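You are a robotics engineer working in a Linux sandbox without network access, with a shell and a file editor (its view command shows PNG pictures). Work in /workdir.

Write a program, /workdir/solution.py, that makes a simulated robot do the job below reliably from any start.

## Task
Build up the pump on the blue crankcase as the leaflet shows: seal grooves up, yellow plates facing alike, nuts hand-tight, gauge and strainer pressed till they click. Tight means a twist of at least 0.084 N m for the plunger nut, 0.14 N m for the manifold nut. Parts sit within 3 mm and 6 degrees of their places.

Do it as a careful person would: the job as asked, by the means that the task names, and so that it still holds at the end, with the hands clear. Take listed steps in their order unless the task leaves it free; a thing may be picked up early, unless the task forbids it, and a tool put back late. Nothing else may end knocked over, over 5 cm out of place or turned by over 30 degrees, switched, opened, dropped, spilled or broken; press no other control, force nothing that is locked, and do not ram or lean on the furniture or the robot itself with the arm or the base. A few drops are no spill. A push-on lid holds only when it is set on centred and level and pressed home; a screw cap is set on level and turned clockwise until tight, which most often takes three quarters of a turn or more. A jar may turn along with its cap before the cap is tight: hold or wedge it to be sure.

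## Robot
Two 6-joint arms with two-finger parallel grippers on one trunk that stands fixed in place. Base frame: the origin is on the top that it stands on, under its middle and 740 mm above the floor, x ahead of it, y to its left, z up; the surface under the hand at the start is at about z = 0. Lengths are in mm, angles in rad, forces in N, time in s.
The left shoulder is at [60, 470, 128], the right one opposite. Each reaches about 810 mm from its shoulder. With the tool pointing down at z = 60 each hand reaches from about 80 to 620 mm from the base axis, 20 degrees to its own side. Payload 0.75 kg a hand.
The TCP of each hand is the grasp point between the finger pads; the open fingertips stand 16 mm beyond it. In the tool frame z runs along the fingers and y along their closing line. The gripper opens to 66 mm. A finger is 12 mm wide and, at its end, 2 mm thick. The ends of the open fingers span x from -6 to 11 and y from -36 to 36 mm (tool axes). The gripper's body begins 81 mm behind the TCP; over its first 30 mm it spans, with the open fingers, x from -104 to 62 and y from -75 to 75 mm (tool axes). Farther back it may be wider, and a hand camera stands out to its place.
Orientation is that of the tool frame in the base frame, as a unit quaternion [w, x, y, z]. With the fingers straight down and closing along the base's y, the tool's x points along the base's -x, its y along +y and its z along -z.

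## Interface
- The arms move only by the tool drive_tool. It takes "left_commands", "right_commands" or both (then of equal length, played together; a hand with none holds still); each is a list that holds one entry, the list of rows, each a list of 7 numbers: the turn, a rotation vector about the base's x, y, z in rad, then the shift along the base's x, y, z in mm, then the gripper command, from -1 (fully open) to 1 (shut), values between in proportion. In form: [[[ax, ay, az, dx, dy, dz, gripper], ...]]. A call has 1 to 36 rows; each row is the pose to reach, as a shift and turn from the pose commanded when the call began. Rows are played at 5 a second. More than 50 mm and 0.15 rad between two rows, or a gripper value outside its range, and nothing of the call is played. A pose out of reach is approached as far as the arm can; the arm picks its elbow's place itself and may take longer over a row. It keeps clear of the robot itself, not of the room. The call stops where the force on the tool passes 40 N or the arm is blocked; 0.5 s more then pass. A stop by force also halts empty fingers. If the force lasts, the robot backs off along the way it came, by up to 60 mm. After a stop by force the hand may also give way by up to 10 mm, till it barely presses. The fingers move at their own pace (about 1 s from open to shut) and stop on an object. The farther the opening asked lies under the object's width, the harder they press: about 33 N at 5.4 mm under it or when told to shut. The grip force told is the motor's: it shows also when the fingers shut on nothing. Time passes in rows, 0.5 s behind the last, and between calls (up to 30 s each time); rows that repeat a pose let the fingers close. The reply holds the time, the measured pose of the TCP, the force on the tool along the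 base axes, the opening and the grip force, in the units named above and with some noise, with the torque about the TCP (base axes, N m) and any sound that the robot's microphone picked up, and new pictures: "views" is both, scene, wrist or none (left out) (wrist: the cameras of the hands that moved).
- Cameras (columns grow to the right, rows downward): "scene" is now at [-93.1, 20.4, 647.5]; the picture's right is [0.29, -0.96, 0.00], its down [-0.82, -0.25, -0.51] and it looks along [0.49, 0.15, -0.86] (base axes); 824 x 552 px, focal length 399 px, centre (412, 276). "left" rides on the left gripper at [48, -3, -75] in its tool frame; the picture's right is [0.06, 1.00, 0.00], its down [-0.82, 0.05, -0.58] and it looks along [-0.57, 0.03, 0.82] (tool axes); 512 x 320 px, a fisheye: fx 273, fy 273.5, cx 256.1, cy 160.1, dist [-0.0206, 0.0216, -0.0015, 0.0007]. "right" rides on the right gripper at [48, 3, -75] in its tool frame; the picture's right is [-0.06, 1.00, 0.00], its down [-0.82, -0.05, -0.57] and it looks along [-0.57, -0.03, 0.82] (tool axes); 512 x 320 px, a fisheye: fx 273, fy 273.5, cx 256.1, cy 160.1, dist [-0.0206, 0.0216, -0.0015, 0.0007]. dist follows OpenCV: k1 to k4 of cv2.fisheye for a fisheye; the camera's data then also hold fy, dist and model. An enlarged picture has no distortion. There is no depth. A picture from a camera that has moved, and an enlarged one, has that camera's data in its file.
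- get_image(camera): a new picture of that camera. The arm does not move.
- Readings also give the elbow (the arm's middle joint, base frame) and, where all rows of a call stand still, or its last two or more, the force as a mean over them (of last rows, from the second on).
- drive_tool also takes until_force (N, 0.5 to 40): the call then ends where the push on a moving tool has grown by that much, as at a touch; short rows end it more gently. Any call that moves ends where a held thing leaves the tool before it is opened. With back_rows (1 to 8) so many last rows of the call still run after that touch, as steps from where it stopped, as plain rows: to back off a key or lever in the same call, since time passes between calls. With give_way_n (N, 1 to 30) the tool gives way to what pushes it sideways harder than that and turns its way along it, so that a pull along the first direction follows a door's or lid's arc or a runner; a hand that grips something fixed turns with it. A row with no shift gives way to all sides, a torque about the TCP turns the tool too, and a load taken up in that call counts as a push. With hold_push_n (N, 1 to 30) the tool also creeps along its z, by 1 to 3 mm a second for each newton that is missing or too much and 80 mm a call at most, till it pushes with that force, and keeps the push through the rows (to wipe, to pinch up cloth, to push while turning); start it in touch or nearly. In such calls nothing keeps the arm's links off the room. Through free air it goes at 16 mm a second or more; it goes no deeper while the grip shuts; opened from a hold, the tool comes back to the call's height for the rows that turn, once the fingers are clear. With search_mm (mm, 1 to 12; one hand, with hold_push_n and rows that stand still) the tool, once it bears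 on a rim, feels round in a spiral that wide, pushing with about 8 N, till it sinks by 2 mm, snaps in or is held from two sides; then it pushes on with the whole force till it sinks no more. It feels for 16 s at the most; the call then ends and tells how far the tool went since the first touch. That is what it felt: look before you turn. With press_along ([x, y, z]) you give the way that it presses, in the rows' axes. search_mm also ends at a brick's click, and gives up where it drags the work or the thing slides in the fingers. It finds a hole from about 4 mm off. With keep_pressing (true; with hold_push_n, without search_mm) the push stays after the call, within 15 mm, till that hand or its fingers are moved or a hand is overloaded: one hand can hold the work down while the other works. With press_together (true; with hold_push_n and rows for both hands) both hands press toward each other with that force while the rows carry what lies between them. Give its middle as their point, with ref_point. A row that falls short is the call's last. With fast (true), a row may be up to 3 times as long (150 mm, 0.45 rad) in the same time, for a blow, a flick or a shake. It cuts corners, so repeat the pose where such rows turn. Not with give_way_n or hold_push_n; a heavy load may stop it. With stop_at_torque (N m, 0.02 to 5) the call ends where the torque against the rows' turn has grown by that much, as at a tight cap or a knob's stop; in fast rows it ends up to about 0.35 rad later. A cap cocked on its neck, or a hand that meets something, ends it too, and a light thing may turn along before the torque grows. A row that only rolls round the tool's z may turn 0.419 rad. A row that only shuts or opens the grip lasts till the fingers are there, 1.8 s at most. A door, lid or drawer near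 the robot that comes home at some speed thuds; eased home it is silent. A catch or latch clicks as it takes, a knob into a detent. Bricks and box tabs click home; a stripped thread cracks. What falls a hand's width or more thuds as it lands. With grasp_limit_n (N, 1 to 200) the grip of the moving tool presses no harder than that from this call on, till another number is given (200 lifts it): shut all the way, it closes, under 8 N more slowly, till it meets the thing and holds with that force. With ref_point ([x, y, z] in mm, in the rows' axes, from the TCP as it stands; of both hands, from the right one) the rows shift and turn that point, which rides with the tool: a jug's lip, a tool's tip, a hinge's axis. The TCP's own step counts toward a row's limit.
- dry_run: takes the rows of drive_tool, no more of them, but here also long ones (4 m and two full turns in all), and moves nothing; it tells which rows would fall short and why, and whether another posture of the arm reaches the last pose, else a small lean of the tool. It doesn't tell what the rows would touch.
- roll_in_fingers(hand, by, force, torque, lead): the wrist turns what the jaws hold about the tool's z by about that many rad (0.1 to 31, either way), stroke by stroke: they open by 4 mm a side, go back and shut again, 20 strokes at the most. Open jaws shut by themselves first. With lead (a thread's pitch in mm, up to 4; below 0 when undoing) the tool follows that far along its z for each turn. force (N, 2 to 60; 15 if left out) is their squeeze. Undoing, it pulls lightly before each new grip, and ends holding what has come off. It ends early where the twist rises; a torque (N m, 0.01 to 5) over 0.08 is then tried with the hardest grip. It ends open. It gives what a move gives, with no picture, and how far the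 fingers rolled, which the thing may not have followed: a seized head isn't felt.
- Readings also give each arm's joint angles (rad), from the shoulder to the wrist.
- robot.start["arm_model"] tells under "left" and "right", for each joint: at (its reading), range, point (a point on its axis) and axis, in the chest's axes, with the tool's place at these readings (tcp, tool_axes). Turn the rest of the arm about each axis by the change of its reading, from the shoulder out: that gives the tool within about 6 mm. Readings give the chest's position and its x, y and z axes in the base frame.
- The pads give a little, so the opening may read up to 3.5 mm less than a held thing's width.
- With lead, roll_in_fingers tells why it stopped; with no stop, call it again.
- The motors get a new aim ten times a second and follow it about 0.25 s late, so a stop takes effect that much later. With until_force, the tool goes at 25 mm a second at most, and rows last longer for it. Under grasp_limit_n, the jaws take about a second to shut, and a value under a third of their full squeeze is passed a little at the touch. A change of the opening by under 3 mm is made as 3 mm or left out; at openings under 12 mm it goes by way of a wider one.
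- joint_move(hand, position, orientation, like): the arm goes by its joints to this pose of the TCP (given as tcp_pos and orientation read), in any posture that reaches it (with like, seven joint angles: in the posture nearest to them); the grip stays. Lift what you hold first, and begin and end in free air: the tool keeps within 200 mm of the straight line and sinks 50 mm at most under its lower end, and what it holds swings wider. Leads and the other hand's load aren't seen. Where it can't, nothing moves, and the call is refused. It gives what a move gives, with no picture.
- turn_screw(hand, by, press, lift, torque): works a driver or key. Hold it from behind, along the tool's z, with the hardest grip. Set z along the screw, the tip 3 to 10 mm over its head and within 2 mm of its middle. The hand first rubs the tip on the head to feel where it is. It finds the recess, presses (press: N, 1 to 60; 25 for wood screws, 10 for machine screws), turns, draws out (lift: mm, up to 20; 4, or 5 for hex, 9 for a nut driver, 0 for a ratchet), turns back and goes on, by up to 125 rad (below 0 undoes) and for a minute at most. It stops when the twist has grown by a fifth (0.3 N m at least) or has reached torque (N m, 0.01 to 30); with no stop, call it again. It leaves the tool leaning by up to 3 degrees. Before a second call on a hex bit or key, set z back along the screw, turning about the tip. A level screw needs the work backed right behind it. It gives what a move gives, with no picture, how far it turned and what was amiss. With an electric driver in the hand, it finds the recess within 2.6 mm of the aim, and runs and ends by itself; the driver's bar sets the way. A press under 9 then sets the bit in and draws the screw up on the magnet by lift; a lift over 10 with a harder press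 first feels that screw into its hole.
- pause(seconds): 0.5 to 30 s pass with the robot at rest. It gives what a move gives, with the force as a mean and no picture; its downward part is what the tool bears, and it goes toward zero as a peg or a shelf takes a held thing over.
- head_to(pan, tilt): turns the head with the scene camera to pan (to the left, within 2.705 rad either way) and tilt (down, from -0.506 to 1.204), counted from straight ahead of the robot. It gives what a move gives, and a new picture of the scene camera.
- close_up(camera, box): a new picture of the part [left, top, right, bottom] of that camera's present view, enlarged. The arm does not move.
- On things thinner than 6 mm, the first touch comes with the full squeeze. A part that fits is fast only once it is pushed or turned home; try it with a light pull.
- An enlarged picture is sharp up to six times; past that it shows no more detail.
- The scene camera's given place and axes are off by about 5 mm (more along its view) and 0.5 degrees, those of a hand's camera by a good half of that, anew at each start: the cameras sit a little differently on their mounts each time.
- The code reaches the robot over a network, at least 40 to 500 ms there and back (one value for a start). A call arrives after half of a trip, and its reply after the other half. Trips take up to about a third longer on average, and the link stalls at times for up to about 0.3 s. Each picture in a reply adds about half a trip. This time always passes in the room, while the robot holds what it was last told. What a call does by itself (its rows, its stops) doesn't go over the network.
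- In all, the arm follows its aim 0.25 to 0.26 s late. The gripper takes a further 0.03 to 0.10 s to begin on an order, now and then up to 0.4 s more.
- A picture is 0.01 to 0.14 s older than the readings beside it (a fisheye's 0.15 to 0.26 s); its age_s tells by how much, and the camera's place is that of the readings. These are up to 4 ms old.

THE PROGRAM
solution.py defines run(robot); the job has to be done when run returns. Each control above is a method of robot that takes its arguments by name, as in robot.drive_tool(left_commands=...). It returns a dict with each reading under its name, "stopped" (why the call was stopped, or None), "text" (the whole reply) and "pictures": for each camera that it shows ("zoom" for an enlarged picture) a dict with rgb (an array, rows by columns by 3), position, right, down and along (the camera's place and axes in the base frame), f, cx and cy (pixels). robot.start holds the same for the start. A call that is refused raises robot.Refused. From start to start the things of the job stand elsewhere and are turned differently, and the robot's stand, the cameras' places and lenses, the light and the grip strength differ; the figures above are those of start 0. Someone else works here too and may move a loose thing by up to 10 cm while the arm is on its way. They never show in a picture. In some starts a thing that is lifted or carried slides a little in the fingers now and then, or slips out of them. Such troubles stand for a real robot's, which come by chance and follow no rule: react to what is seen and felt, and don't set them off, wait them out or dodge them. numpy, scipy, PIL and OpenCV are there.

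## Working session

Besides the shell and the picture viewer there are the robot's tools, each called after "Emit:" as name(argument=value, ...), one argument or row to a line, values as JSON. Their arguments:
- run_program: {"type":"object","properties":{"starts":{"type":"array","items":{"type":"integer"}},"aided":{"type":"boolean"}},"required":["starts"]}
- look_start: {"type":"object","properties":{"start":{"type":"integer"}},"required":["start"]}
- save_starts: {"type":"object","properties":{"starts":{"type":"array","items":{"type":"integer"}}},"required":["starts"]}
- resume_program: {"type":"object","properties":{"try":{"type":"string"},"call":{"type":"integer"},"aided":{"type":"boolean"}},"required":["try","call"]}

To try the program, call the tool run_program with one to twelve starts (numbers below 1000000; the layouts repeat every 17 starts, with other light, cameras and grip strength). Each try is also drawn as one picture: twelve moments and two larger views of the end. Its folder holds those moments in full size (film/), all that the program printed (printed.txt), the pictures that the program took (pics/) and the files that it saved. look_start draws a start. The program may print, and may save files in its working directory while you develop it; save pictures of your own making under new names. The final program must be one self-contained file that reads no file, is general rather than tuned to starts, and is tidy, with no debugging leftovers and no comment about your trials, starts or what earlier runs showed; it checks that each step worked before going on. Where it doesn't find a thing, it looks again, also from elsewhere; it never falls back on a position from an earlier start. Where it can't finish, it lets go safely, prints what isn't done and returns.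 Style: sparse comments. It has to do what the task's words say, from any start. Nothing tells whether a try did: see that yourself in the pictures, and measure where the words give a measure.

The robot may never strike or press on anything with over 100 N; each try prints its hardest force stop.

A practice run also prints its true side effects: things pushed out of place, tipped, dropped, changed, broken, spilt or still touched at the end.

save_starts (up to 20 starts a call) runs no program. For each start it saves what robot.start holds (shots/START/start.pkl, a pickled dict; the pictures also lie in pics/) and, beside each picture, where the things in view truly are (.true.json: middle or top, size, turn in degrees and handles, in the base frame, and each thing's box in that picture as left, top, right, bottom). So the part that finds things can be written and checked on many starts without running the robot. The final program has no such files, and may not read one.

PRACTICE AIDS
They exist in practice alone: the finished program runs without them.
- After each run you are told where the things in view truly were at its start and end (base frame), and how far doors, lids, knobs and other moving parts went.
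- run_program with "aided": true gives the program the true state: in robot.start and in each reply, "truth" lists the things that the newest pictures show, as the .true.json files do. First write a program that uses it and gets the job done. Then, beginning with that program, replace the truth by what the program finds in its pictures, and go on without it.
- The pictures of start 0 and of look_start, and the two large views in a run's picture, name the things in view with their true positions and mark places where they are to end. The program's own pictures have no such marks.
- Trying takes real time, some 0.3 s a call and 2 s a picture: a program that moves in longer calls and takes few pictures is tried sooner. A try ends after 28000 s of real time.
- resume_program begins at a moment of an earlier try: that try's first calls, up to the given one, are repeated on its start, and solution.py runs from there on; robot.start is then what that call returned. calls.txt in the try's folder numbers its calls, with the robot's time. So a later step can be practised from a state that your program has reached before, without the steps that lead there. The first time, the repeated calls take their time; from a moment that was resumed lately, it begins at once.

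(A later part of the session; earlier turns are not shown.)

Emit:
run_program(
  starts=[135,136,137,138,139,140,141,142,143,144,145,146],
)

```text
start 135: the program ran to its end; ended at 2535 s after 1008 calls; force stops 0; side effects: none; picture: runs/044_start135/film.png
truly, at the start (base frame, mm): oil seal middle [565.0, 323.0, 4.0], turned 2.0 degrees; ceramic plunger middle [255.0, 418.0, 15.0], turned 56.0 degrees; seal housing middle [197.0, 230.0, 6.0], turned 84.0 degrees; water seal middle [470.0, 248.0, 5.0], turned -75.0 degrees; oil seal middle [88.0, 248.0, 4.0], turned -95.0 degrees; ceramic plunger middle [347.0, 332.0, 15.0], turned -60.0 degrees; seal housing middle [150.0, 10.0, 6.0], turned -34.0 degrees; water seal middle [262.0, -49.0, 5.0], turned -3.0 degrees; oil seal middle [133.0, 251.0, 4.0], turned -62.0 degrees; ceramic plunger middle [381.0, 217.0, 15.0], turned 87.0 degrees; seal housing middle [103.0, -90.0, 6.0], turned -93.0 degrees; water seal middle [170.0, 128.0, 5.0], turned -28.0 degrees; pump manifold middle [363.0, 31.0, 26.0], turned 67.0 degrees; plunger nut middle [423.0, 186.0, 6.0], turned 89.0 degrees; plunger nut middle [340.0, 236.0, 6.0], turned 159.0 degrees; plunger nut middle [403.0, 524.0, 6.0], turned 117.0 degrees
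truly, at the end (base frame, mm): oil seal middle [275.0, 192.0, 77.0], turned 128.0 degrees; ceramic plunger middle [275.0, 192.0, 98.0], turned -35.0 degrees; seal housing middle [197.0, 230.0, 6.0], turned 84.0 degrees; water seal middle [470.0, 248.0, 5.0], turned -75.0 degrees; oil seal middle [275.0, 150.0, 77.0], turned 156.0 degrees; ceramic plunger middle [275.0, 108.0, 98.0], turned -167.0 degrees; seal housing middle [150.0, 10.0, 6.0], turned -34.0 degrees; water seal middle [262.0, -49.0, 5.0], turned -3.0 degrees; oil seal middle [275.0, 108.0, 77.0], turned -156.0 degrees; ceramic plunger middle [275.0, 150.0, 98.0], turned 12.0 degrees; seal housing middle [103.0, -90.0, 6.0], turned -93.0 degrees; water seal middle [170.0, 128.0, 5.0], turned -28.0 degrees; pump manifold middle [363.0, 31.0, 26.0], turned 67.0 degrees; plunger nut middle [275.0, 150.0, 119.0], turned 133.0 degrees; plunger nut middle [275.0, 192.0, 127.0], turned -171.0 degrees; plunger nut middle [275.0, 108.0, 119.0], turned -60.0 degrees
Not done (the plunger nut lies another way): plunger nut, seal housing, seal housing, seal housing, water seal, water seal, water seal, pump manifold, manifold nut, manifold nut, strainer, gauge

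start 136: the program ran to its end; ended at 2796 s after 1305 calls; force stops 0; side effects: none; picture: runs/044_start136/film.png
truly, at the start (base frame, mm): oil seal middle [114.0, 195.0, 4.0], turned 106.0 degrees; ceramic plunger middle [358.0, 158.0, 15.0], turned -38.0 degrees; seal housing middle [74.0, 136.0, 6.0], turned 48.0 degrees; water seal middle [320.0, -45.0, 5.0], turned -178.0 degrees; oil seal middle [118.0, 340.0, 4.0], turned 164.0 degrees; ceramic plunger middle [278.0, 363.0, 15.0], turned -100.0 degrees; seal housing middle [430.0, 104.0, 6.0], turned -146.0 degrees; water seal middle [182.0, 28.0, 5.0], turned -80.0 degrees; oil seal middle [363.0, 287.0, 4.0], turned -81.0 degrees; ceramic plunger middle [422.0, 183.0, 15.0], turned 82.0 degrees; seal housing middle [294.0, -183.0, 6.0], turned 66.0 degrees; water seal middle [344.0, -103.0, 5.0], turned -30.0 degrees; pump manifold middle [453.0, -75.0, 26.0], turned 100.0 degrees; plunger nut middle [475.0, 198.0, 6.0], turned 56.0 degrees; plunger nut middle [484.0, 466.0, 6.0], turned 72.0 degrees; plunger nut middle [317.0, 377.0, 6.0], turned -56.0 degrees
truly, at the end (base frame, mm): oil seal middle [275.0, 150.0, 77.0], turned 16.0 degrees; ceramic plunger middle [275.0, 192.0, 98.0], turned -127.0 degrees; water seal middle [275.0, 108.0, 99.0], turned 120.0 degrees; oil seal middle [275.0, 108.0, 77.0], turned 145.0 degrees; ceramic plunger middle [275.0, 150.0, 98.0], turned -102.0 degrees; seal housing middle [275.0, 108.0, 88.0], turned -72.0 degrees; water seal middle [275.0, 150.0, 99.0], turned -30.0 degrees; oil seal middle [275.0, 192.0, 77.0], turned -173.0 degrees; ceramic plunger middle [275.0, 108.0, 98.0], turned -9.0 degrees; water seal middle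 [275.0, 192.0, 99.0], turned -46.0 degrees; pump manifold middle [274.0, 150.0, 108.0], turned -90.0 degrees; plunger nut middle [275.0, 192.0, 119.0], turned 136.0 degrees; plunger nut middle [275.0, 108.0, 119.0], turned -118.0 degrees; manifold nut middle [275.0, 226.0, 144.0], turned -122.0 degrees; manifold nut middle [275.0, 74.0, 144.0], turned 165.0 degrees; inlet strainer middle [274.0, 171.0, 139.0], turned -133.0 degrees

start 137: the program ran to its end; ended at 2922 s after 1513 calls; force stops 1, the hardest at 42 N; side effects: none; picture: runs/044_start137/film.png
truly, at the start (base frame, mm): oil seal middle [374.0, 410.0, 4.0], turned -12.0 degrees; ceramic plunger middle [204.0, -42.0, 15.0], turned -174.0 degrees; seal housing middle [173.0, -210.0, 6.0], turned -137.0 degrees; water seal middle [154.0, -74.0, 5.0], turned 175.0 degrees; oil seal middle [407.0, 74.0, 4.0], turned -79.0 degrees; ceramic plunger middle [357.0, 183.0, 15.0], turned -65.0 degrees; seal housing middle [328.0, -107.0, 6.0], turned 48.0 degrees; water seal middle [326.0, -171.0, 5.0], turned -33.0 degrees; oil seal middle [174.0, 299.0, 4.0], turned -171.0 degrees; ceramic plunger middle [148.0, 42.0, 15.0], turned -174.0 degrees; seal housing middle [233.0, -222.0, 6.0], turned 49.0 degrees; water seal middle [391.0, -140.0, 5.0], turned 160.0 degrees; pump manifold middle [456.0, -106.0, 26.0], turned -91.0 degrees; plunger nut middle [408.0, -11.0, 6.0], turned 164.0 degrees; plunger nut middle [189.0, 55.0, 6.0], turned 78.0 degrees; plunger nut middle [133.0, 204.0, 6.0], turned -84.0 degrees
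truly, at the end (base frame, mm): oil seal middle [275.0, 92.0, 77.0], turned -61.0 degrees; ceramic plunger middle [275.0, 92.0, 98.0], turned -131.0 degrees; seal housing middle [275.0, 92.0, 88.0], turned -51.0 degrees; water seal middle [275.0, 50.0, 99.0], turned 135.0 degrees; oil seal middle [275.0, 50.0, 77.0], turned -5.0 degrees; ceramic plunger middle [275.0, 8.0, 98.0], turned -156.0 degrees; seal housing middle [275.0, 8.0, 88.0], turned 76.0 degrees; water seal middle [275.0, 92.0, 99.0], turned 169.0 degrees; oil seal middle [275.0, 8.0, 77.0], turned 81.0 degrees; ceramic plunger middle [275.0, 50.0, 98.0], turned 68.0 degrees; seal housing middle [275.0, 50.0, 88.0], turned 134.0 degrees; water seal middle [275.0, 8.0, 99.0], turned -121.0 degrees; pump manifold middle [275.0, 49.0, 108.0], turned -90.0 degrees; plunger nut middle [275.0, 92.0, 119.0], turned -65.0 degrees; plunger nut middle [275.0, 50.0, 119.0], turned -152.0 degrees; plunger nut middle [275.0, 8.0, 119.0], turned -132.0 degrees

start 138: the program ran to its end; ended at 2804 s after 1453 calls; force stops 0; side effects: none; picture: runs/044_start138/film.png
truly, at the start (base frame, mm): oil seal middle [203.0, 36.0, 4.0], turned 7.0 degrees; ceramic plunger middle [114.0, -59.0, 15.0], turned 96.0 degrees; seal housing middle [151.0, -126.0, 6.0], turned -88.0 degrees; water seal middle [277.0, -189.0, 5.0], turned -149.0 degrees; oil seal middle [267.0, 273.0, 4.0], turned 65.0 degrees; ceramic plunger middle [433.0, 71.0, 15.0], turned 121.0 degrees; seal housing middle [217.0, -166.0, 6.0], turned 124.0 degrees; water seal middle [382.0, 66.0, 5.0], turned -155.0 degrees; oil seal middle [234.0, 168.0, 4.0], turned -17.0 degrees; ceramic plunger middle [407.0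, 1.0, 15.0], turned -152.0 degrees; seal housing middle [78.0, -347.0, 6.0], turned -24.0 degrees; water seal middle [291.0, -268.0, 5.0], turned -123.0 degrees; pump manifold middle [432.0, -282.0, 26.0], turned -67.0 degrees; plunger nut middle [172.0, 189.0, 6.0], turned 160.0 degrees; plunger nut middle [475.0, 271.0, 6.0], turned -8.0 degrees; plunger nut middle [153.0, 77.0, 6.0], turned 161.0 degrees
truly, at the end (base frame, mm): oil seal middle [275.0, -42.0, 77.0], turned 111.0 degrees; ceramic plunger middle [275.0, 42.0, 98.0], turned 126.0 degrees; seal housing middle [275.0, 0.0, 88.0], turned 9.0 degrees; water seal middle [275.0, 42.0, 99.0], turned -71.0 degrees; oil seal middle [275.0, 42.0, 77.0], turned -23.0 degrees; ceramic plunger middle [275.0, -42.0, 98.0], turned 38.0 degrees; seal housing middle [276.0, -43.0, 88.0], turned -147.0 degrees; water seal middle [276.0, -42.0, 99.0], turned -104.0 degrees; oil seal middle [275.0, 0.0, 77.0], turned -165.0 degrees; ceramic plunger middle [275.0, 0.0, 98.0], turned -73.0 degrees; water seal middle [275.0, 0.0, 99.0], turned -48.0 degrees; pump manifold middle [275.0, 0.0, 108.0], turned -90.0 degrees; plunger nut middle [275.0, 0.0, 119.0], turned 171.0 degrees; plunger nut middle [275.0, -42.0, 119.0], turned 130.0 degrees; manifold nut middle [275.0, 76.0, 144.0], turned 46.0 degrees; manifold nut middle [275.0, -76.0, 144.0], turned -134.0 degrees

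start 139: the program ran to its end; ended at 2652 s after 1424 calls; force stops 0; side effects: none; picture: runs/044_start139/film.png
truly, at the start (base frame, mm): oil seal middle [139.0, 287.0, 4.0], turned 115.0 degrees; ceramic plunger middle [167.0, -60.0, 15.0], turned 147.0 degrees; seal housing middle [195.0, 197.0, 6.0], turned 91.0 degrees; water seal middle [444.0, 98.0, 5.0], turned 9.0 degrees; oil seal middle [352.0, 189.0, 4.0], turned -100.0 degrees; ceramic plunger middle [99.0, 85.0, 15.0], turned 113.0 degrees; seal housing middle [319.0, -114.0, 6.0], turned 131.0 degrees; water seal middle [91.0, -178.0, 5.0], turned -90.0 degrees; oil seal middle [119.0, -44.0, 4.0], turned 142.0 degrees; ceramic plunger middle [243.0, 309.0, 15.0], turned 61.0 degrees; seal housing middle [353.0, 9.0, 6.0], turned 2.0 degrees; water seal middle [173.0, 72.0, 5.0], turned 117.0 degrees; pump manifold middle [434.0, -134.0, 26.0], turned 79.0 degrees; plunger nut middle [415.0, 31.0, 6.0], turned -59.0 degrees; plunger nut middle [254.0, 211.0, 6.0], turned 63.0 degrees; plunger nut middle [368.0, 236.0, 6.0], turned -4.0 degrees
truly, at the end (base frame, mm): oil seal middle [275.0, 92.0, 77.0], turned 141.0 degrees; ceramic plunger middle [275.0, 50.0, 98.0], turned -110.0 degrees; seal housing middle [275.0, 8.0, 88.0], turned 0.0 degrees; water seal middle [275.0, 9.0, 99.0], turned -164.0 degrees; oil seal middle [275.0, 50.0, 77.0], turned 170.0 degrees; ceramic plunger middle [275.0, 92.0, 98.0], turned -23.0 degrees; seal housing middle [275.0, 50.0, 88.0], turned 160.0 degrees; oil seal middle [275.0, 8.0, 77.0], turned 43.0 degrees; ceramic plunger middle [275.0, 8.0, 98.0], turned 98.0 degrees; seal housing middle [275.0, 92.0, 88.0],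 turned -103.0 degrees; water seal middle [275.0, 92.0, 99.0], turned -150.0 degrees; pump manifold middle [275.0, 50.0, 108.0], turned -90.0 degrees; plunger nut middle [275.0, 92.0, 119.0], turned 72.0 degrees; plunger nut middle [275.0, 50.0, 119.0], turned 111.0 degrees; plunger nut middle [275.0, 8.0, 119.0], turned 112.0 degrees; manifold nut middle [275.0, 126.0, 144.0], turned -82.0 degrees

start 140: the program ran to its end; ended at 2645 s after 1359 calls; force stops 0; side effects: none; picture: runs/044_start140/film.png
truly, at the start (base frame, mm): oil seal middle [155.0, 216.0, 4.0], turned -134.0 degrees; ceramic plunger middle [335.0, 262.0, 15.0], turned -20.0 degrees; seal housing middle [160.0, -48.0, 6.0], turned -142.0 degrees; water seal middle [151.0, 127.0, 5.0], turned 16.0 degrees; oil seal middle [510.0, 350.0, 4.0], turned -73.0 degrees; ceramic plunger middle [177.0, 4.0, 15.0], turned 65.0 degrees; seal housing middle [462.0, -20.0, 6.0], turned -129.0 degrees; water seal middle [305.0, -162.0, 5.0], turned 149.0 degrees; oil seal middle [115.0, 73.0, 4.0], turned 92.0 degrees; ceramic plunger middle [359.0, 62.0, 15.0], turned -14.0 degrees; seal housing middle [343.0, -58.0, 6.0], turned -101.0 degrees; water seal middle [255.0, -163.0, 5.0], turned 152.0 degrees; pump manifold middle [370.0, -282.0, 26.0], turned 10.0 degrees; plunger nut middle [262.0, 354.0, 6.0], turned -46.0 degrees; plunger nut middle [108.0, 190.0, 6.0], turned 71.0 degrees; plunger nut middle [272.0, 208.0, 6.0], turned -76.0 degrees
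truly, at the end (base frame, mm): oil seal middle [275.0, 8.0, 77.0], turned -118.0 degrees; ceramic plunger middle [275.0, 50.0, 98.0], turned -20.0 degrees; seal housing middle [275.0, 50.0, 88.0], turned -38.0 degrees; water seal middle [275.0, 92.0, 99.0], turned -105.0 degrees; ceramic plunger middle [275.0, 8.0, 98.0], turned -44.0 degrees; water seal middle [275.0, 8.0, 99.0], turned -151.0 degrees; oil seal middle [275.0, 92.0, 77.0], turned 14.0 degrees; ceramic plunger middle [275.0, 92.0, 98.0], turned -135.0 degrees; seal housing middle [275.0, 8.0, 88.0], turned -158.0 degrees; water seal middle [275.0, 50.0, 99.0], turned -133.0 degrees; pump manifold middle [275.0, 50.0, 108.0], turned -90.0 degrees; plunger nut middle [275.0, 92.0, 119.0], turned -6.0 degrees; plunger nut middle [275.0, 8.0, 119.0], turned -7.0 degrees; plunger nut middle [275.0, 50.0, 119.0], turned -10.0 degrees; manifold nut middle [275.0, 126.0, 144.0], turned 46.0 degrees; manifold nut middle [275.0, -26.0, 144.0], turned -70.0 degrees

start 141: the program ran to its end; ended at 2522 s after 1250 calls; force stops 0; side effects: none; picture: runs/044_start141/film.png
truly, at the start (base frame, mm): oil seal middle [367.0, 98.0, 4.0], turned -175.0 degrees; ceramic plunger middle [451.0, 162.0, 15.0], turned 20.0 degrees; seal housing middle [335.0, 29.0, 6.0], turned -8.0 degrees; water seal middle [394.0, 187.0, 5.0], turned 69.0 degrees; oil seal middle [155.0, 140.0, 4.0], turned 78.0 degrees; ceramic plunger middle [286.0, 550.0, 15.0], turned 53.0 degrees; seal housing middle [346.0, 231.0, 6.0], turned 179.0 degrees; water seal middle [337.0, 140.0, 5.0], turned 10.0 degrees; oil seal middle [142.0, 255.0, 4.0], turned 10.0 degrees; ceramic plunger middle [411.0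, 318.0, 15.0], turned -42.0 degrees; seal housing middle [283.0, 54.0, 6.0], turned 69.0 degrees; water seal middle [408.0, 20.0, 5.0], turned 157.0 degrees; pump manifold middle [50.0, 157.0, 26.0], turned 85.0 degrees; plunger nut middle [469.0, 402.0, 6.0], turned 41.0 degrees; plunger nut middle [460.0, 320.0, 6.0], turned 88.0 degrees; plunger nut middle [231.0, 424.0, 6.0], turned 138.0 degrees
truly, at the end (base frame, mm): oil seal middle [275.0, 292.0, 77.0], turned 90.0 degrees; seal housing middle [275.0, 250.0, 88.0], turned 83.0 degrees; water seal middle [275.0, 208.0, 99.0], turned 148.0 degrees; oil seal middle [275.0, 208.0, 77.0], turned 115.0 degrees; ceramic plunger middle [275.0, 208.0, 98.0], turned 126.0 degrees; seal housing middle [275.0, 292.0, 88.0], turned -72.0 degrees; water seal middle [275.0, 251.0, 99.0], turned 111.0 degrees; oil seal middle [275.0, 250.0, 77.0], turned -75.0 degrees; ceramic plunger middle [275.0, 250.0, 98.0], turned -40.0 degrees; seal housing middle [275.0, 208.0, 88.0], turned -18.0 degrees; water seal middle [275.0, 292.0, 99.0], turned 105.0 degrees; pump manifold middle [275.0, 251.0, 108.0], turned -90.0 degrees; plunger nut middle [275.0, 292.0, 119.0], turned -4.0 degrees; plunger nut middle [275.0, 250.0, 119.0], turned 84.0 degrees; plunger nut middle [275.0, 208.0, 119.0], turned 125.0 degrees; manifold nut middle [275.0, 326.0, 144.0], turned -49.0 degrees

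start 142: the program ran to its end; ended at 2871 s after 1446 calls; force stops 1, the hardest at 43 N; side effects: none; picture: runs/044_start142/film.png
truly, at the start (base frame, mm): oil seal middle [375.0, 350.0, 4.0], turned 84.0 degrees; ceramic plunger middle [211.0, 243.0, 15.0], turned 105.0 degrees; seal housing middle [166.0, -105.0, 6.0], turned -27.0 degrees; water seal middle [270.0, -233.0, 5.0], turned 11.0 degrees; oil seal middle [155.0, 30.0, 4.0], turned -70.0 degrees; ceramic plunger middle [408.0, 22.0, 15.0], turned 84.0 degrees; seal housing middle [185.0, -234.0, 6.0], turned -33.0 degrees; water seal middle [172.0, -55.0, 5.0], turned -73.0 degrees; oil seal middle [315.0, 126.0, 4.0], turned -29.0 degrees; ceramic plunger middle [575.0, 240.0, 15.0], turned 124.0 degrees; seal housing middle [205.0, -336.0, 6.0], turned 179.0 degrees; water seal middle [364.0, -4.0, 5.0], turned -108.0 degrees; pump manifold middle [336.0, -345.0, 26.0], turned 14.0 degrees; plunger nut middle [340.0, -75.0, 6.0], turned -14.0 degrees; plunger nut middle [173.0, 106.0, 6.0], turned 141.0 degrees; plunger nut middle [365.0, 120.0, 6.0], turned -101.0 degrees
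truly, at the end (base frame, mm): oil seal middle [275.0, -8.0, 77.0], turned -7.0 degrees; ceramic plunger middle [275.0, -50.0, 98.0], turned 30.0 degrees; seal housing middle [275.0, -50.0, 88.0], turned -76.0 degrees; water seal middle [275.0, -92.0, 99.0], turned 77.0 degrees; oil seal middle [275.0, -92.0, 77.0], turned -142.0 degrees; ceramic plunger middle [275.0, -92.0, 98.0], turned 139.0 degrees; seal housing middle [275.0, -92.0, 88.0], turned 54.0 degrees; water seal middle [275.0, -50.0, 99.0], turned -180.0 degrees; oil seal middle [275.0, -50.0, 77.0], turned -115.0 degrees; ceramic plunger middle [275.0, -8.0, 98.0], turned -10.0 degrees; seal housing middle [275.0, -8.0, 88.0], turned -89.0 degrees; water seal middle [275.0, -8.0, 99.0], turned -73.0 degrees; pump manifold middle [275.0, -50.0, 108.0], turned -90.0 degrees; plunger nut middle [275.0, -50.0, 119.0], turned 135.0 degrees; plunger nut middle [275.0, -8.0, 119.0], turned 129.0 degrees; plunger nut middle [275.0, -92.0, 119.0], turned 71.0 degrees

start 143: the program ran to its end; ended at 2665 s after 1364 calls; force stops 0; side effects: none; picture: runs/044_start143/film.png
truly, at the start (base frame, mm): oil seal middle [394.0, 169.0, 4.0], turned -178.0 degrees; ceramic plunger middle [477.0, 90.0, 15.0], turned -58.0 degrees; seal housing middle [205.0, -92.0, 6.0], turned -51.0 degrees; water seal middle [446.0, -49.0, 5.0], turned -154.0 degrees; oil seal middle [152.0, 194.0, 4.0], turned -29.0 degrees; ceramic plunger middle [156.0, 130.0, 15.0], turned -138.0 degrees; seal housing middle [160.0, 70.0, 6.0], turned -44.0 degrees; water seal middle [434.0, -127.0, 5.0], turned -11.0 degrees; oil seal middle [356.0, 281.0, 4.0], turned 31.0 degrees; ceramic plunger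 middle [480.0, 230.0, 15.0], turned 51.0 degrees; seal housing middle [149.0, -184.0, 6.0], turned -120.0 degrees; water seal middle [343.0, 73.0, 5.0], turned 99.0 degrees; pump manifold middle [291.0, -159.0, 26.0], turned -105.0 degrees; plunger nut middle [310.0, 277.0, 6.0], turned -152.0 degrees; plunger nut middle [411.0, 433.0, 6.0], turned 21.0 degrees; plunger nut middle [270.0, 284.0, 6.0], turned 1.0 degrees
truly, at the end (base frame, mm): oil seal middle [275.0, 142.0, 77.0], turned 66.0 degrees; seal housing middle [275.0, 100.0, 88.0], turned -73.0 degrees; water seal middle [275.0, 58.0, 99.0], turned -90.0 degrees; oil seal middle [275.0, 58.0, 77.0], turned -134.0 degrees; ceramic plunger middle [275.0, 142.0, 98.0], turned 88.0 degrees; seal housing middle [275.0, 58.0, 88.0], turned -179.0 degrees; water seal middle [275.0, 142.0, 99.0], turned 119.0 degrees; oil seal middle [275.0, 100.0, 77.0], turned -82.0 degrees; ceramic plunger middle [275.0, 58.0, 98.0], turned -118.0 degrees; water seal middle [275.0, 100.0, 99.0], turned 15.0 degrees; pump manifold middle [275.0, 101.0, 108.0], turned -90.0 degrees; plunger nut middle [275.0, 100.0, 119.0], turned -158.0 degrees; plunger nut middle [275.0, 142.0, 119.0], turned 129.0 degrees; plunger nut middle [275.0, 58.0, 119.0], turned -76.0 degrees; manifold nut middle [275.0, 24.0, 144.0], turned -80.0 degrees; manifold nut middle [275.0, 176.0, 144.0], turned 176.0 degrees

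start 144: the program ran to its end; ended at 2804 s after 1428 calls; force stops 0; side effects: none; picture: runs/044_start144/film.png
truly, at the start (base frame, mm): oil seal middle [447.0, 49.0, 4.0], turned 88.0 degrees; ceramic plunger middle [363.0, 224.0, 15.0], turned -130.0 degrees; seal housing middle [64.0, -60.0, 6.0], turned -177.0 degrees; water seal middle [463.0, -21.0, 5.0], turned 13.0 degrees; oil seal middle [403.0, 62.0, 4.0], turned 129.0 degrees; ceramic plunger middle [302.0, 270.0, 15.0], turned -44.0 degrees; seal housing middle [350.0, 143.0, 6.0], turned -97.0 degrees; water seal middle [327.0, -128.0, 5.0], turned 77.0 degrees; oil seal middle [226.0, 339.0, 4.0], turned -98.0 degrees; ceramic plunger middle [74.0, 300.0, 15.0], turned 160.0 degrees; seal housing middle [174.0, 18.0, 6.0], turned -47.0 degrees; water seal middle [364.0, -57.0, 5.0], turned -91.0 degrees; pump manifold middle [441.0, -150.0, 26.0], turned -72.0 degrees; plunger nut middle [483.0, 272.0, 6.0], turned 98.0 degrees; plunger nut middle [206.0, 293.0, 6.0], turned 7.0 degrees; plunger nut middle [306.0, 358.0, 6.0], turned -88.0 degrees
truly, at the end (base frame, mm): oil seal middle [275.0, 50.0, 77.0], turned 16.0 degrees; ceramic plunger middle [275.0, 92.0, 98.0], turned 120.0 degrees; oil seal middle [275.0, 8.0, 77.0], turned 99.0 degrees; ceramic plunger middle [275.0, 50.0, 98.0], turned -44.0 degrees; seal housing middle [275.0, 50.0, 88.0], turned -25.0 degrees; water seal middle [275.0, 8.0, 99.0], turned 142.0 degrees; oil seal middle [275.0, 92.0, 77.0], turned 165.0 degrees; ceramic plunger middle [275.0, 8.0, 98.0], turned 142.0 degrees; seal housing middle [275.0, 8.0, 88.0], turned 60.0 degrees; water seal middle [275.0, 50.0, 99.0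], turned -149.0 degrees; pump manifold middle [275.0, 49.0, 108.0], turned -90.0 degrees; plunger nut middle [275.0, 92.0, 119.0], turned 56.0 degrees; plunger nut middle [275.0, 8.0, 119.0], turned -76.0 degrees; plunger nut middle [275.0, 50.0, 119.0], turned 67.0 degrees; manifold nut middle [275.0, -26.0, 144.0], turned -86.0 degrees; manifold nut middle [275.0, 126.0, 144.0], turned 48.0 degrees

start 145: the program ran to its end; ended at 2866 s after 1521 calls; force stops 0; side effects: none; picture: runs/044_start145/film.png
truly, at the start (base frame, mm): oil seal middle [412.0, 7.0, 4.0], turned -31.0 degrees; ceramic plunger middle [138.0, -41.0, 15.0], turned 97.0 degrees; seal housing middle [397.0, -98.0, 6.0], turned -57.0 degrees; water seal middle [394.0, -314.0, 5.0], turned -9.0 degrees; oil seal middle [364.0, 270.0, 4.0], turned 160.0 degrees; ceramic plunger middle [278.0, 205.0, 15.0], turned 86.0 degrees; seal housing middle [395.0, -162.0, 6.0], turned 129.0 degrees; water seal middle [3.0, -294.0, 5.0], turned 174.0 degrees; oil seal middle [88.0, 18.0, 4.0], turned 170.0 degrees; ceramic plunger middle [157.0, 168.0, 15.0], turned 122.0 degrees; seal housing middle [215.0, -226.0, 6.0], turned 175.0 degrees; water seal middle [419.0, -250.0, 5.0], turned 82.0 degrees; pump manifold middle [21.0, -182.0, 26.0], turned 52.0 degrees; plunger nut middle [179.0, -81.0, 6.0], turned 30.0 degrees; plunger nut middle [447.0, -52.0, 6.0], turned 23.0 degrees; plunger nut middle [331.0, 221.0, 6.0], turned 123.0 degrees
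truly, at the end (base frame, mm): oil seal middle [275.0, -92.0, 77.0], turned -1.0 degrees; ceramic plunger middle [275.0, -92.0, 98.0], turned -32.0 degrees; seal housing middle [275.0, -8.0, 88.0], turned 36.0 degrees; water seal middle [275.0, -92.0, 99.0], turned 66.0 degrees; oil seal middle [275.0, -8.0, 77.0], turned 19.0 degrees; ceramic plunger middle [275.0, -50.0, 98.0], turned 14.0 degrees; seal housing middle [275.0, -92.0, 88.0], turned -141.0 degrees; oil seal middle [275.0, -50.0, 77.0], turned 82.0 degrees; ceramic plunger middle [275.0, -8.0, 98.0], turned 134.0 degrees; seal housing middle [275.0, -50.0, 88.0], turned -102.0 degrees; water seal middle [275.0, -50.0, 99.0], turned 121.0 degrees; pump manifold middle [275.0, -50.0, 108.0], turned -90.0 degrees; plunger nut middle [275.0, -50.0, 119.0], turned 2.0 degrees; plunger nut middle [275.0, -92.0, 119.0], turned 11.0 degrees; plunger nut middle [275.0, -8.0, 119.0], turned 56.0 degrees; manifold nut middle [275.0, -126.0, 144.0], turned 169.0 degrees

start 146: the program ran to its end; ended at 2811 s after 1433 calls; force stops 0; side effects: none; picture: runs/044_start146/film.png
truly, at the start (base frame, mm): oil seal middle [135.0, 40.0, 4.0], turned 114.0 degrees; ceramic plunger middle [357.0, 205.0, 15.0], turned -63.0 degrees; seal housing middle [60.0, -89.0, 6.0], turned 105.0 degrees; water seal middle [454.0, -148.0, 5.0], turned 3.0 degrees; oil seal middle [408.0, -70.0, 4.0], turned 25.0 degrees; ceramic plunger middle [410.0, 6.0, 15.0], turned 60.0 degrees; seal housing middle [475.0, -32.0, 6.0], turned -9.0 degrees; water seal middle [256.0, -425.0, 5.0], turned -17.0 degrees; oil seal middle [294.0, 220.0, 4.0], turned -148.0 degrees; ceramic plunger middle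 [523.0, 119.0, 15.0], turned 82.0 degrees; seal housing middle [158.0, -213.0, 6.0], turned 68.0 degrees; water seal middle [163.0, -111.0, 5.0], turned 35.0 degrees; pump manifold middle [239.0, -295.0, 26.0], turned -102.0 degrees; plunger nut middle [362.0, 23.0, 6.0], turned 144.0 degrees; plunger nut middle [366.0, -102.0, 6.0], turned 156.0 degrees; plunger nut middle [291.0, 152.0, 6.0], turned -74.0 degrees
truly, at the end (base frame, mm): oil seal middle [275.0, -8.0, 77.0], turned -129.0 degrees; ceramic plunger middle [275.0, -50.0, 98.0], turned -121.0 degrees; seal housing middle [275.0, -50.0, 88.0], turned -137.0 degrees; oil seal middle [275.0, -92.0, 77.0], turned -170.0 degrees; ceramic plunger middle [275.0, -92.0, 98.0], turned 104.0 degrees; seal housing middle [275.0, -8.0, 88.0], turned 33.0 degrees; water seal middle [275.0, -50.0, 99.0], turned -60.0 degrees; oil seal middle [275.0, -50.0, 77.0], turned 148.0 degrees; ceramic plunger middle [275.0, -8.0, 98.0], turned 18.0 degrees; seal housing middle [275.0, -92.0, 88.0], turned 163.0 degrees; water seal middle [275.0, -8.0, 99.0], turned 165.0 degrees; pump manifold middle [275.0, -50.0, 108.0], turned -90.0 degrees; plunger nut middle [275.0, -50.0, 119.0], turned -106.0 degrees; plunger nut middle [275.0, -92.0, 119.0], turned -48.0 degrees; plunger nut middle [275.0, -8.0, 119.0], turned -122.0 degrees; manifold nut middle [275.0, 26.0, 144.0], turned -34.0 degrees
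```

```bash
cd /workdir && cp solution.py solution_044.py && cp -r dev dev_044 && ls runs | grep 044 && cat tmp/chk.py && ls runs/044_start135 runs/044_start135/pics | head -150
```

```text
044_start135
044_start136
044_start137
044_start138
044_start139
044_start140
044_start141
044_start142
044_start143
044_start144
044_start145
044_start146
import glob,re,json,cv2,numpy as np,sys
YC={112:-50,113:150,114:50,115:50,116:50,117:50,118:150,119:150,120:50,121:0,122:50,123:50}
def pics(s,run='042'):
    fs=sorted(glob.glob(f'runs/{run}_start{s}/pics/*.png'),key=lambda f:int(re.findall(r'/(\d+)_',f.split('pics')[1])[0]))
    return [(int(re.findall(r'/(\d+)_',f.split('pics')[1])[0]),f,json.load(open(f[:-3]+'json'))) for f in fs]
def ray(j,shape):
    d=np.array(j['along'])+np.array(j['right'])*(shape[1]/2-j['cx'])/j['f']+np.array(j['down'])*(shape[0]/2-j['cy'])/j['f']
    return np.array(j['position']),d/np.linalg.norm(d)
def sheet(items,cols,size,out='tmp/o.png'):
    t=[]
    for f,label in items:
        im=cv2.resize(cv2.imread(f),(size,size),interpolation=cv2.INTER_AREA); cv2.putText(im,label,(2,12),0,0.42,(0,255,255),1); t.append(im)
    while len(t)%cols: t.append(0*t[0])
    cv2.imwrite(out,np.vstack([np.hstack(t[i:i+cols]) for i in range(0,len(t),cols)]))
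runs/044_start135:
calls.txt
film
film.png
pics
printed.txt
solution.py

runs/044_start135/pics:
000_left.json
000_left.png
000_right.json
000_right.png
000_scene.json
000_scene.png
003_scene.json
003_scene.png
004_scene.json
004_scene.png
005_zoom.json
005_zoom.png
006_scene.json
006_scene.png
007_zoom.json
007_zoom.png
008_zoom.json
008_zoom.png
009_zoom.json
009_zoom.png
010_zoom.json
010_zoom.png
012_zoom.json
012_zoom.png
013_zoom.json
013_zoom.png
014_zoom.json
014_zoom.png
015_zoom.json
015_zoom.png
016_zoom.json
016_zoom.png
017_scene.json
017_scene.png
020_zoom.json
020_zoom.png
023_zoom.json
023_zoom.png
026_zoom.json
026_zoom.png
029_zoom.json
029_zoom.png
032_zoom.json
032_zoom.png
035_zoom.json
035_zoom.png
038_zoom.json
038_zoom.png
041_zoom.json
041_zoom.png
046_zoom.json
046_zoom.png
049_zoom.json
049_zoom.png
052_zoom.json
052_zoom.png
055_zoom.json
055_zoom.png
058_zoom.json
058_zoom.png
060_zoom.json
060_zoom.png
063_zoom.json
063_zoom.png
065_zoom.json
065_zoom.png
069_zoom.json
069_zoom.png
072_zoom.json
072_zoom.png
074_zoom.json
074_zoom.png
077_zoom.json
077_zoom.png
079_scene.json
079_scene.png
083_zoom.json
083_zoom.png
085_zoom.json
085_zoom.png
094_zoom.json
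094_zoom.png
095_zoom.json
095_zoom.png
1000_zoom.json
1000_zoom.png
1002_zoom.json
1002_zoom.png
1005_zoom.json
1005_zoom.png
1007_zoom.json
1007_zoom.png
1009_zoom.json
1009_zoom.png
1011_scene.json
1011_scene.png
1014_zoom.json
1014_zoom.png
1018_zoom.json
1018_zoom.png
1019_zoom.json
1019_zoom.png
1020_zoom.json
1020_zoom.png
1021_zoom.json
1021_zoom.png
1022_zoom.json
1022_zoom.png
1023_zoom.json
1023_zoom.png
1024_zoom.json
1024_zoom.png
1025_zoom.json
1025_zoom.png
1026_zoom.json
1026_zoom.png
1027_zoom.json
1027_zoom.png
1030_zoom.json
1030_zoom.png
1032_zoom.json
1032_zoom.png
1034_zoom.json
1034_zoom.png
1036_zoom.json
1036_zoom.png
1038_zoom.json
1038_zoom.png
1040_scene.json
1040_scene.png
1043_zoom.json
1043_zoom.png
1047_zoom.json
1047_zoom.png
1048_zoom.json
1048_zoom.png
1049_zoom.json
1049_zoom.png
1050_zoom.json
1050_zoom.png
1051_zoom.json
```

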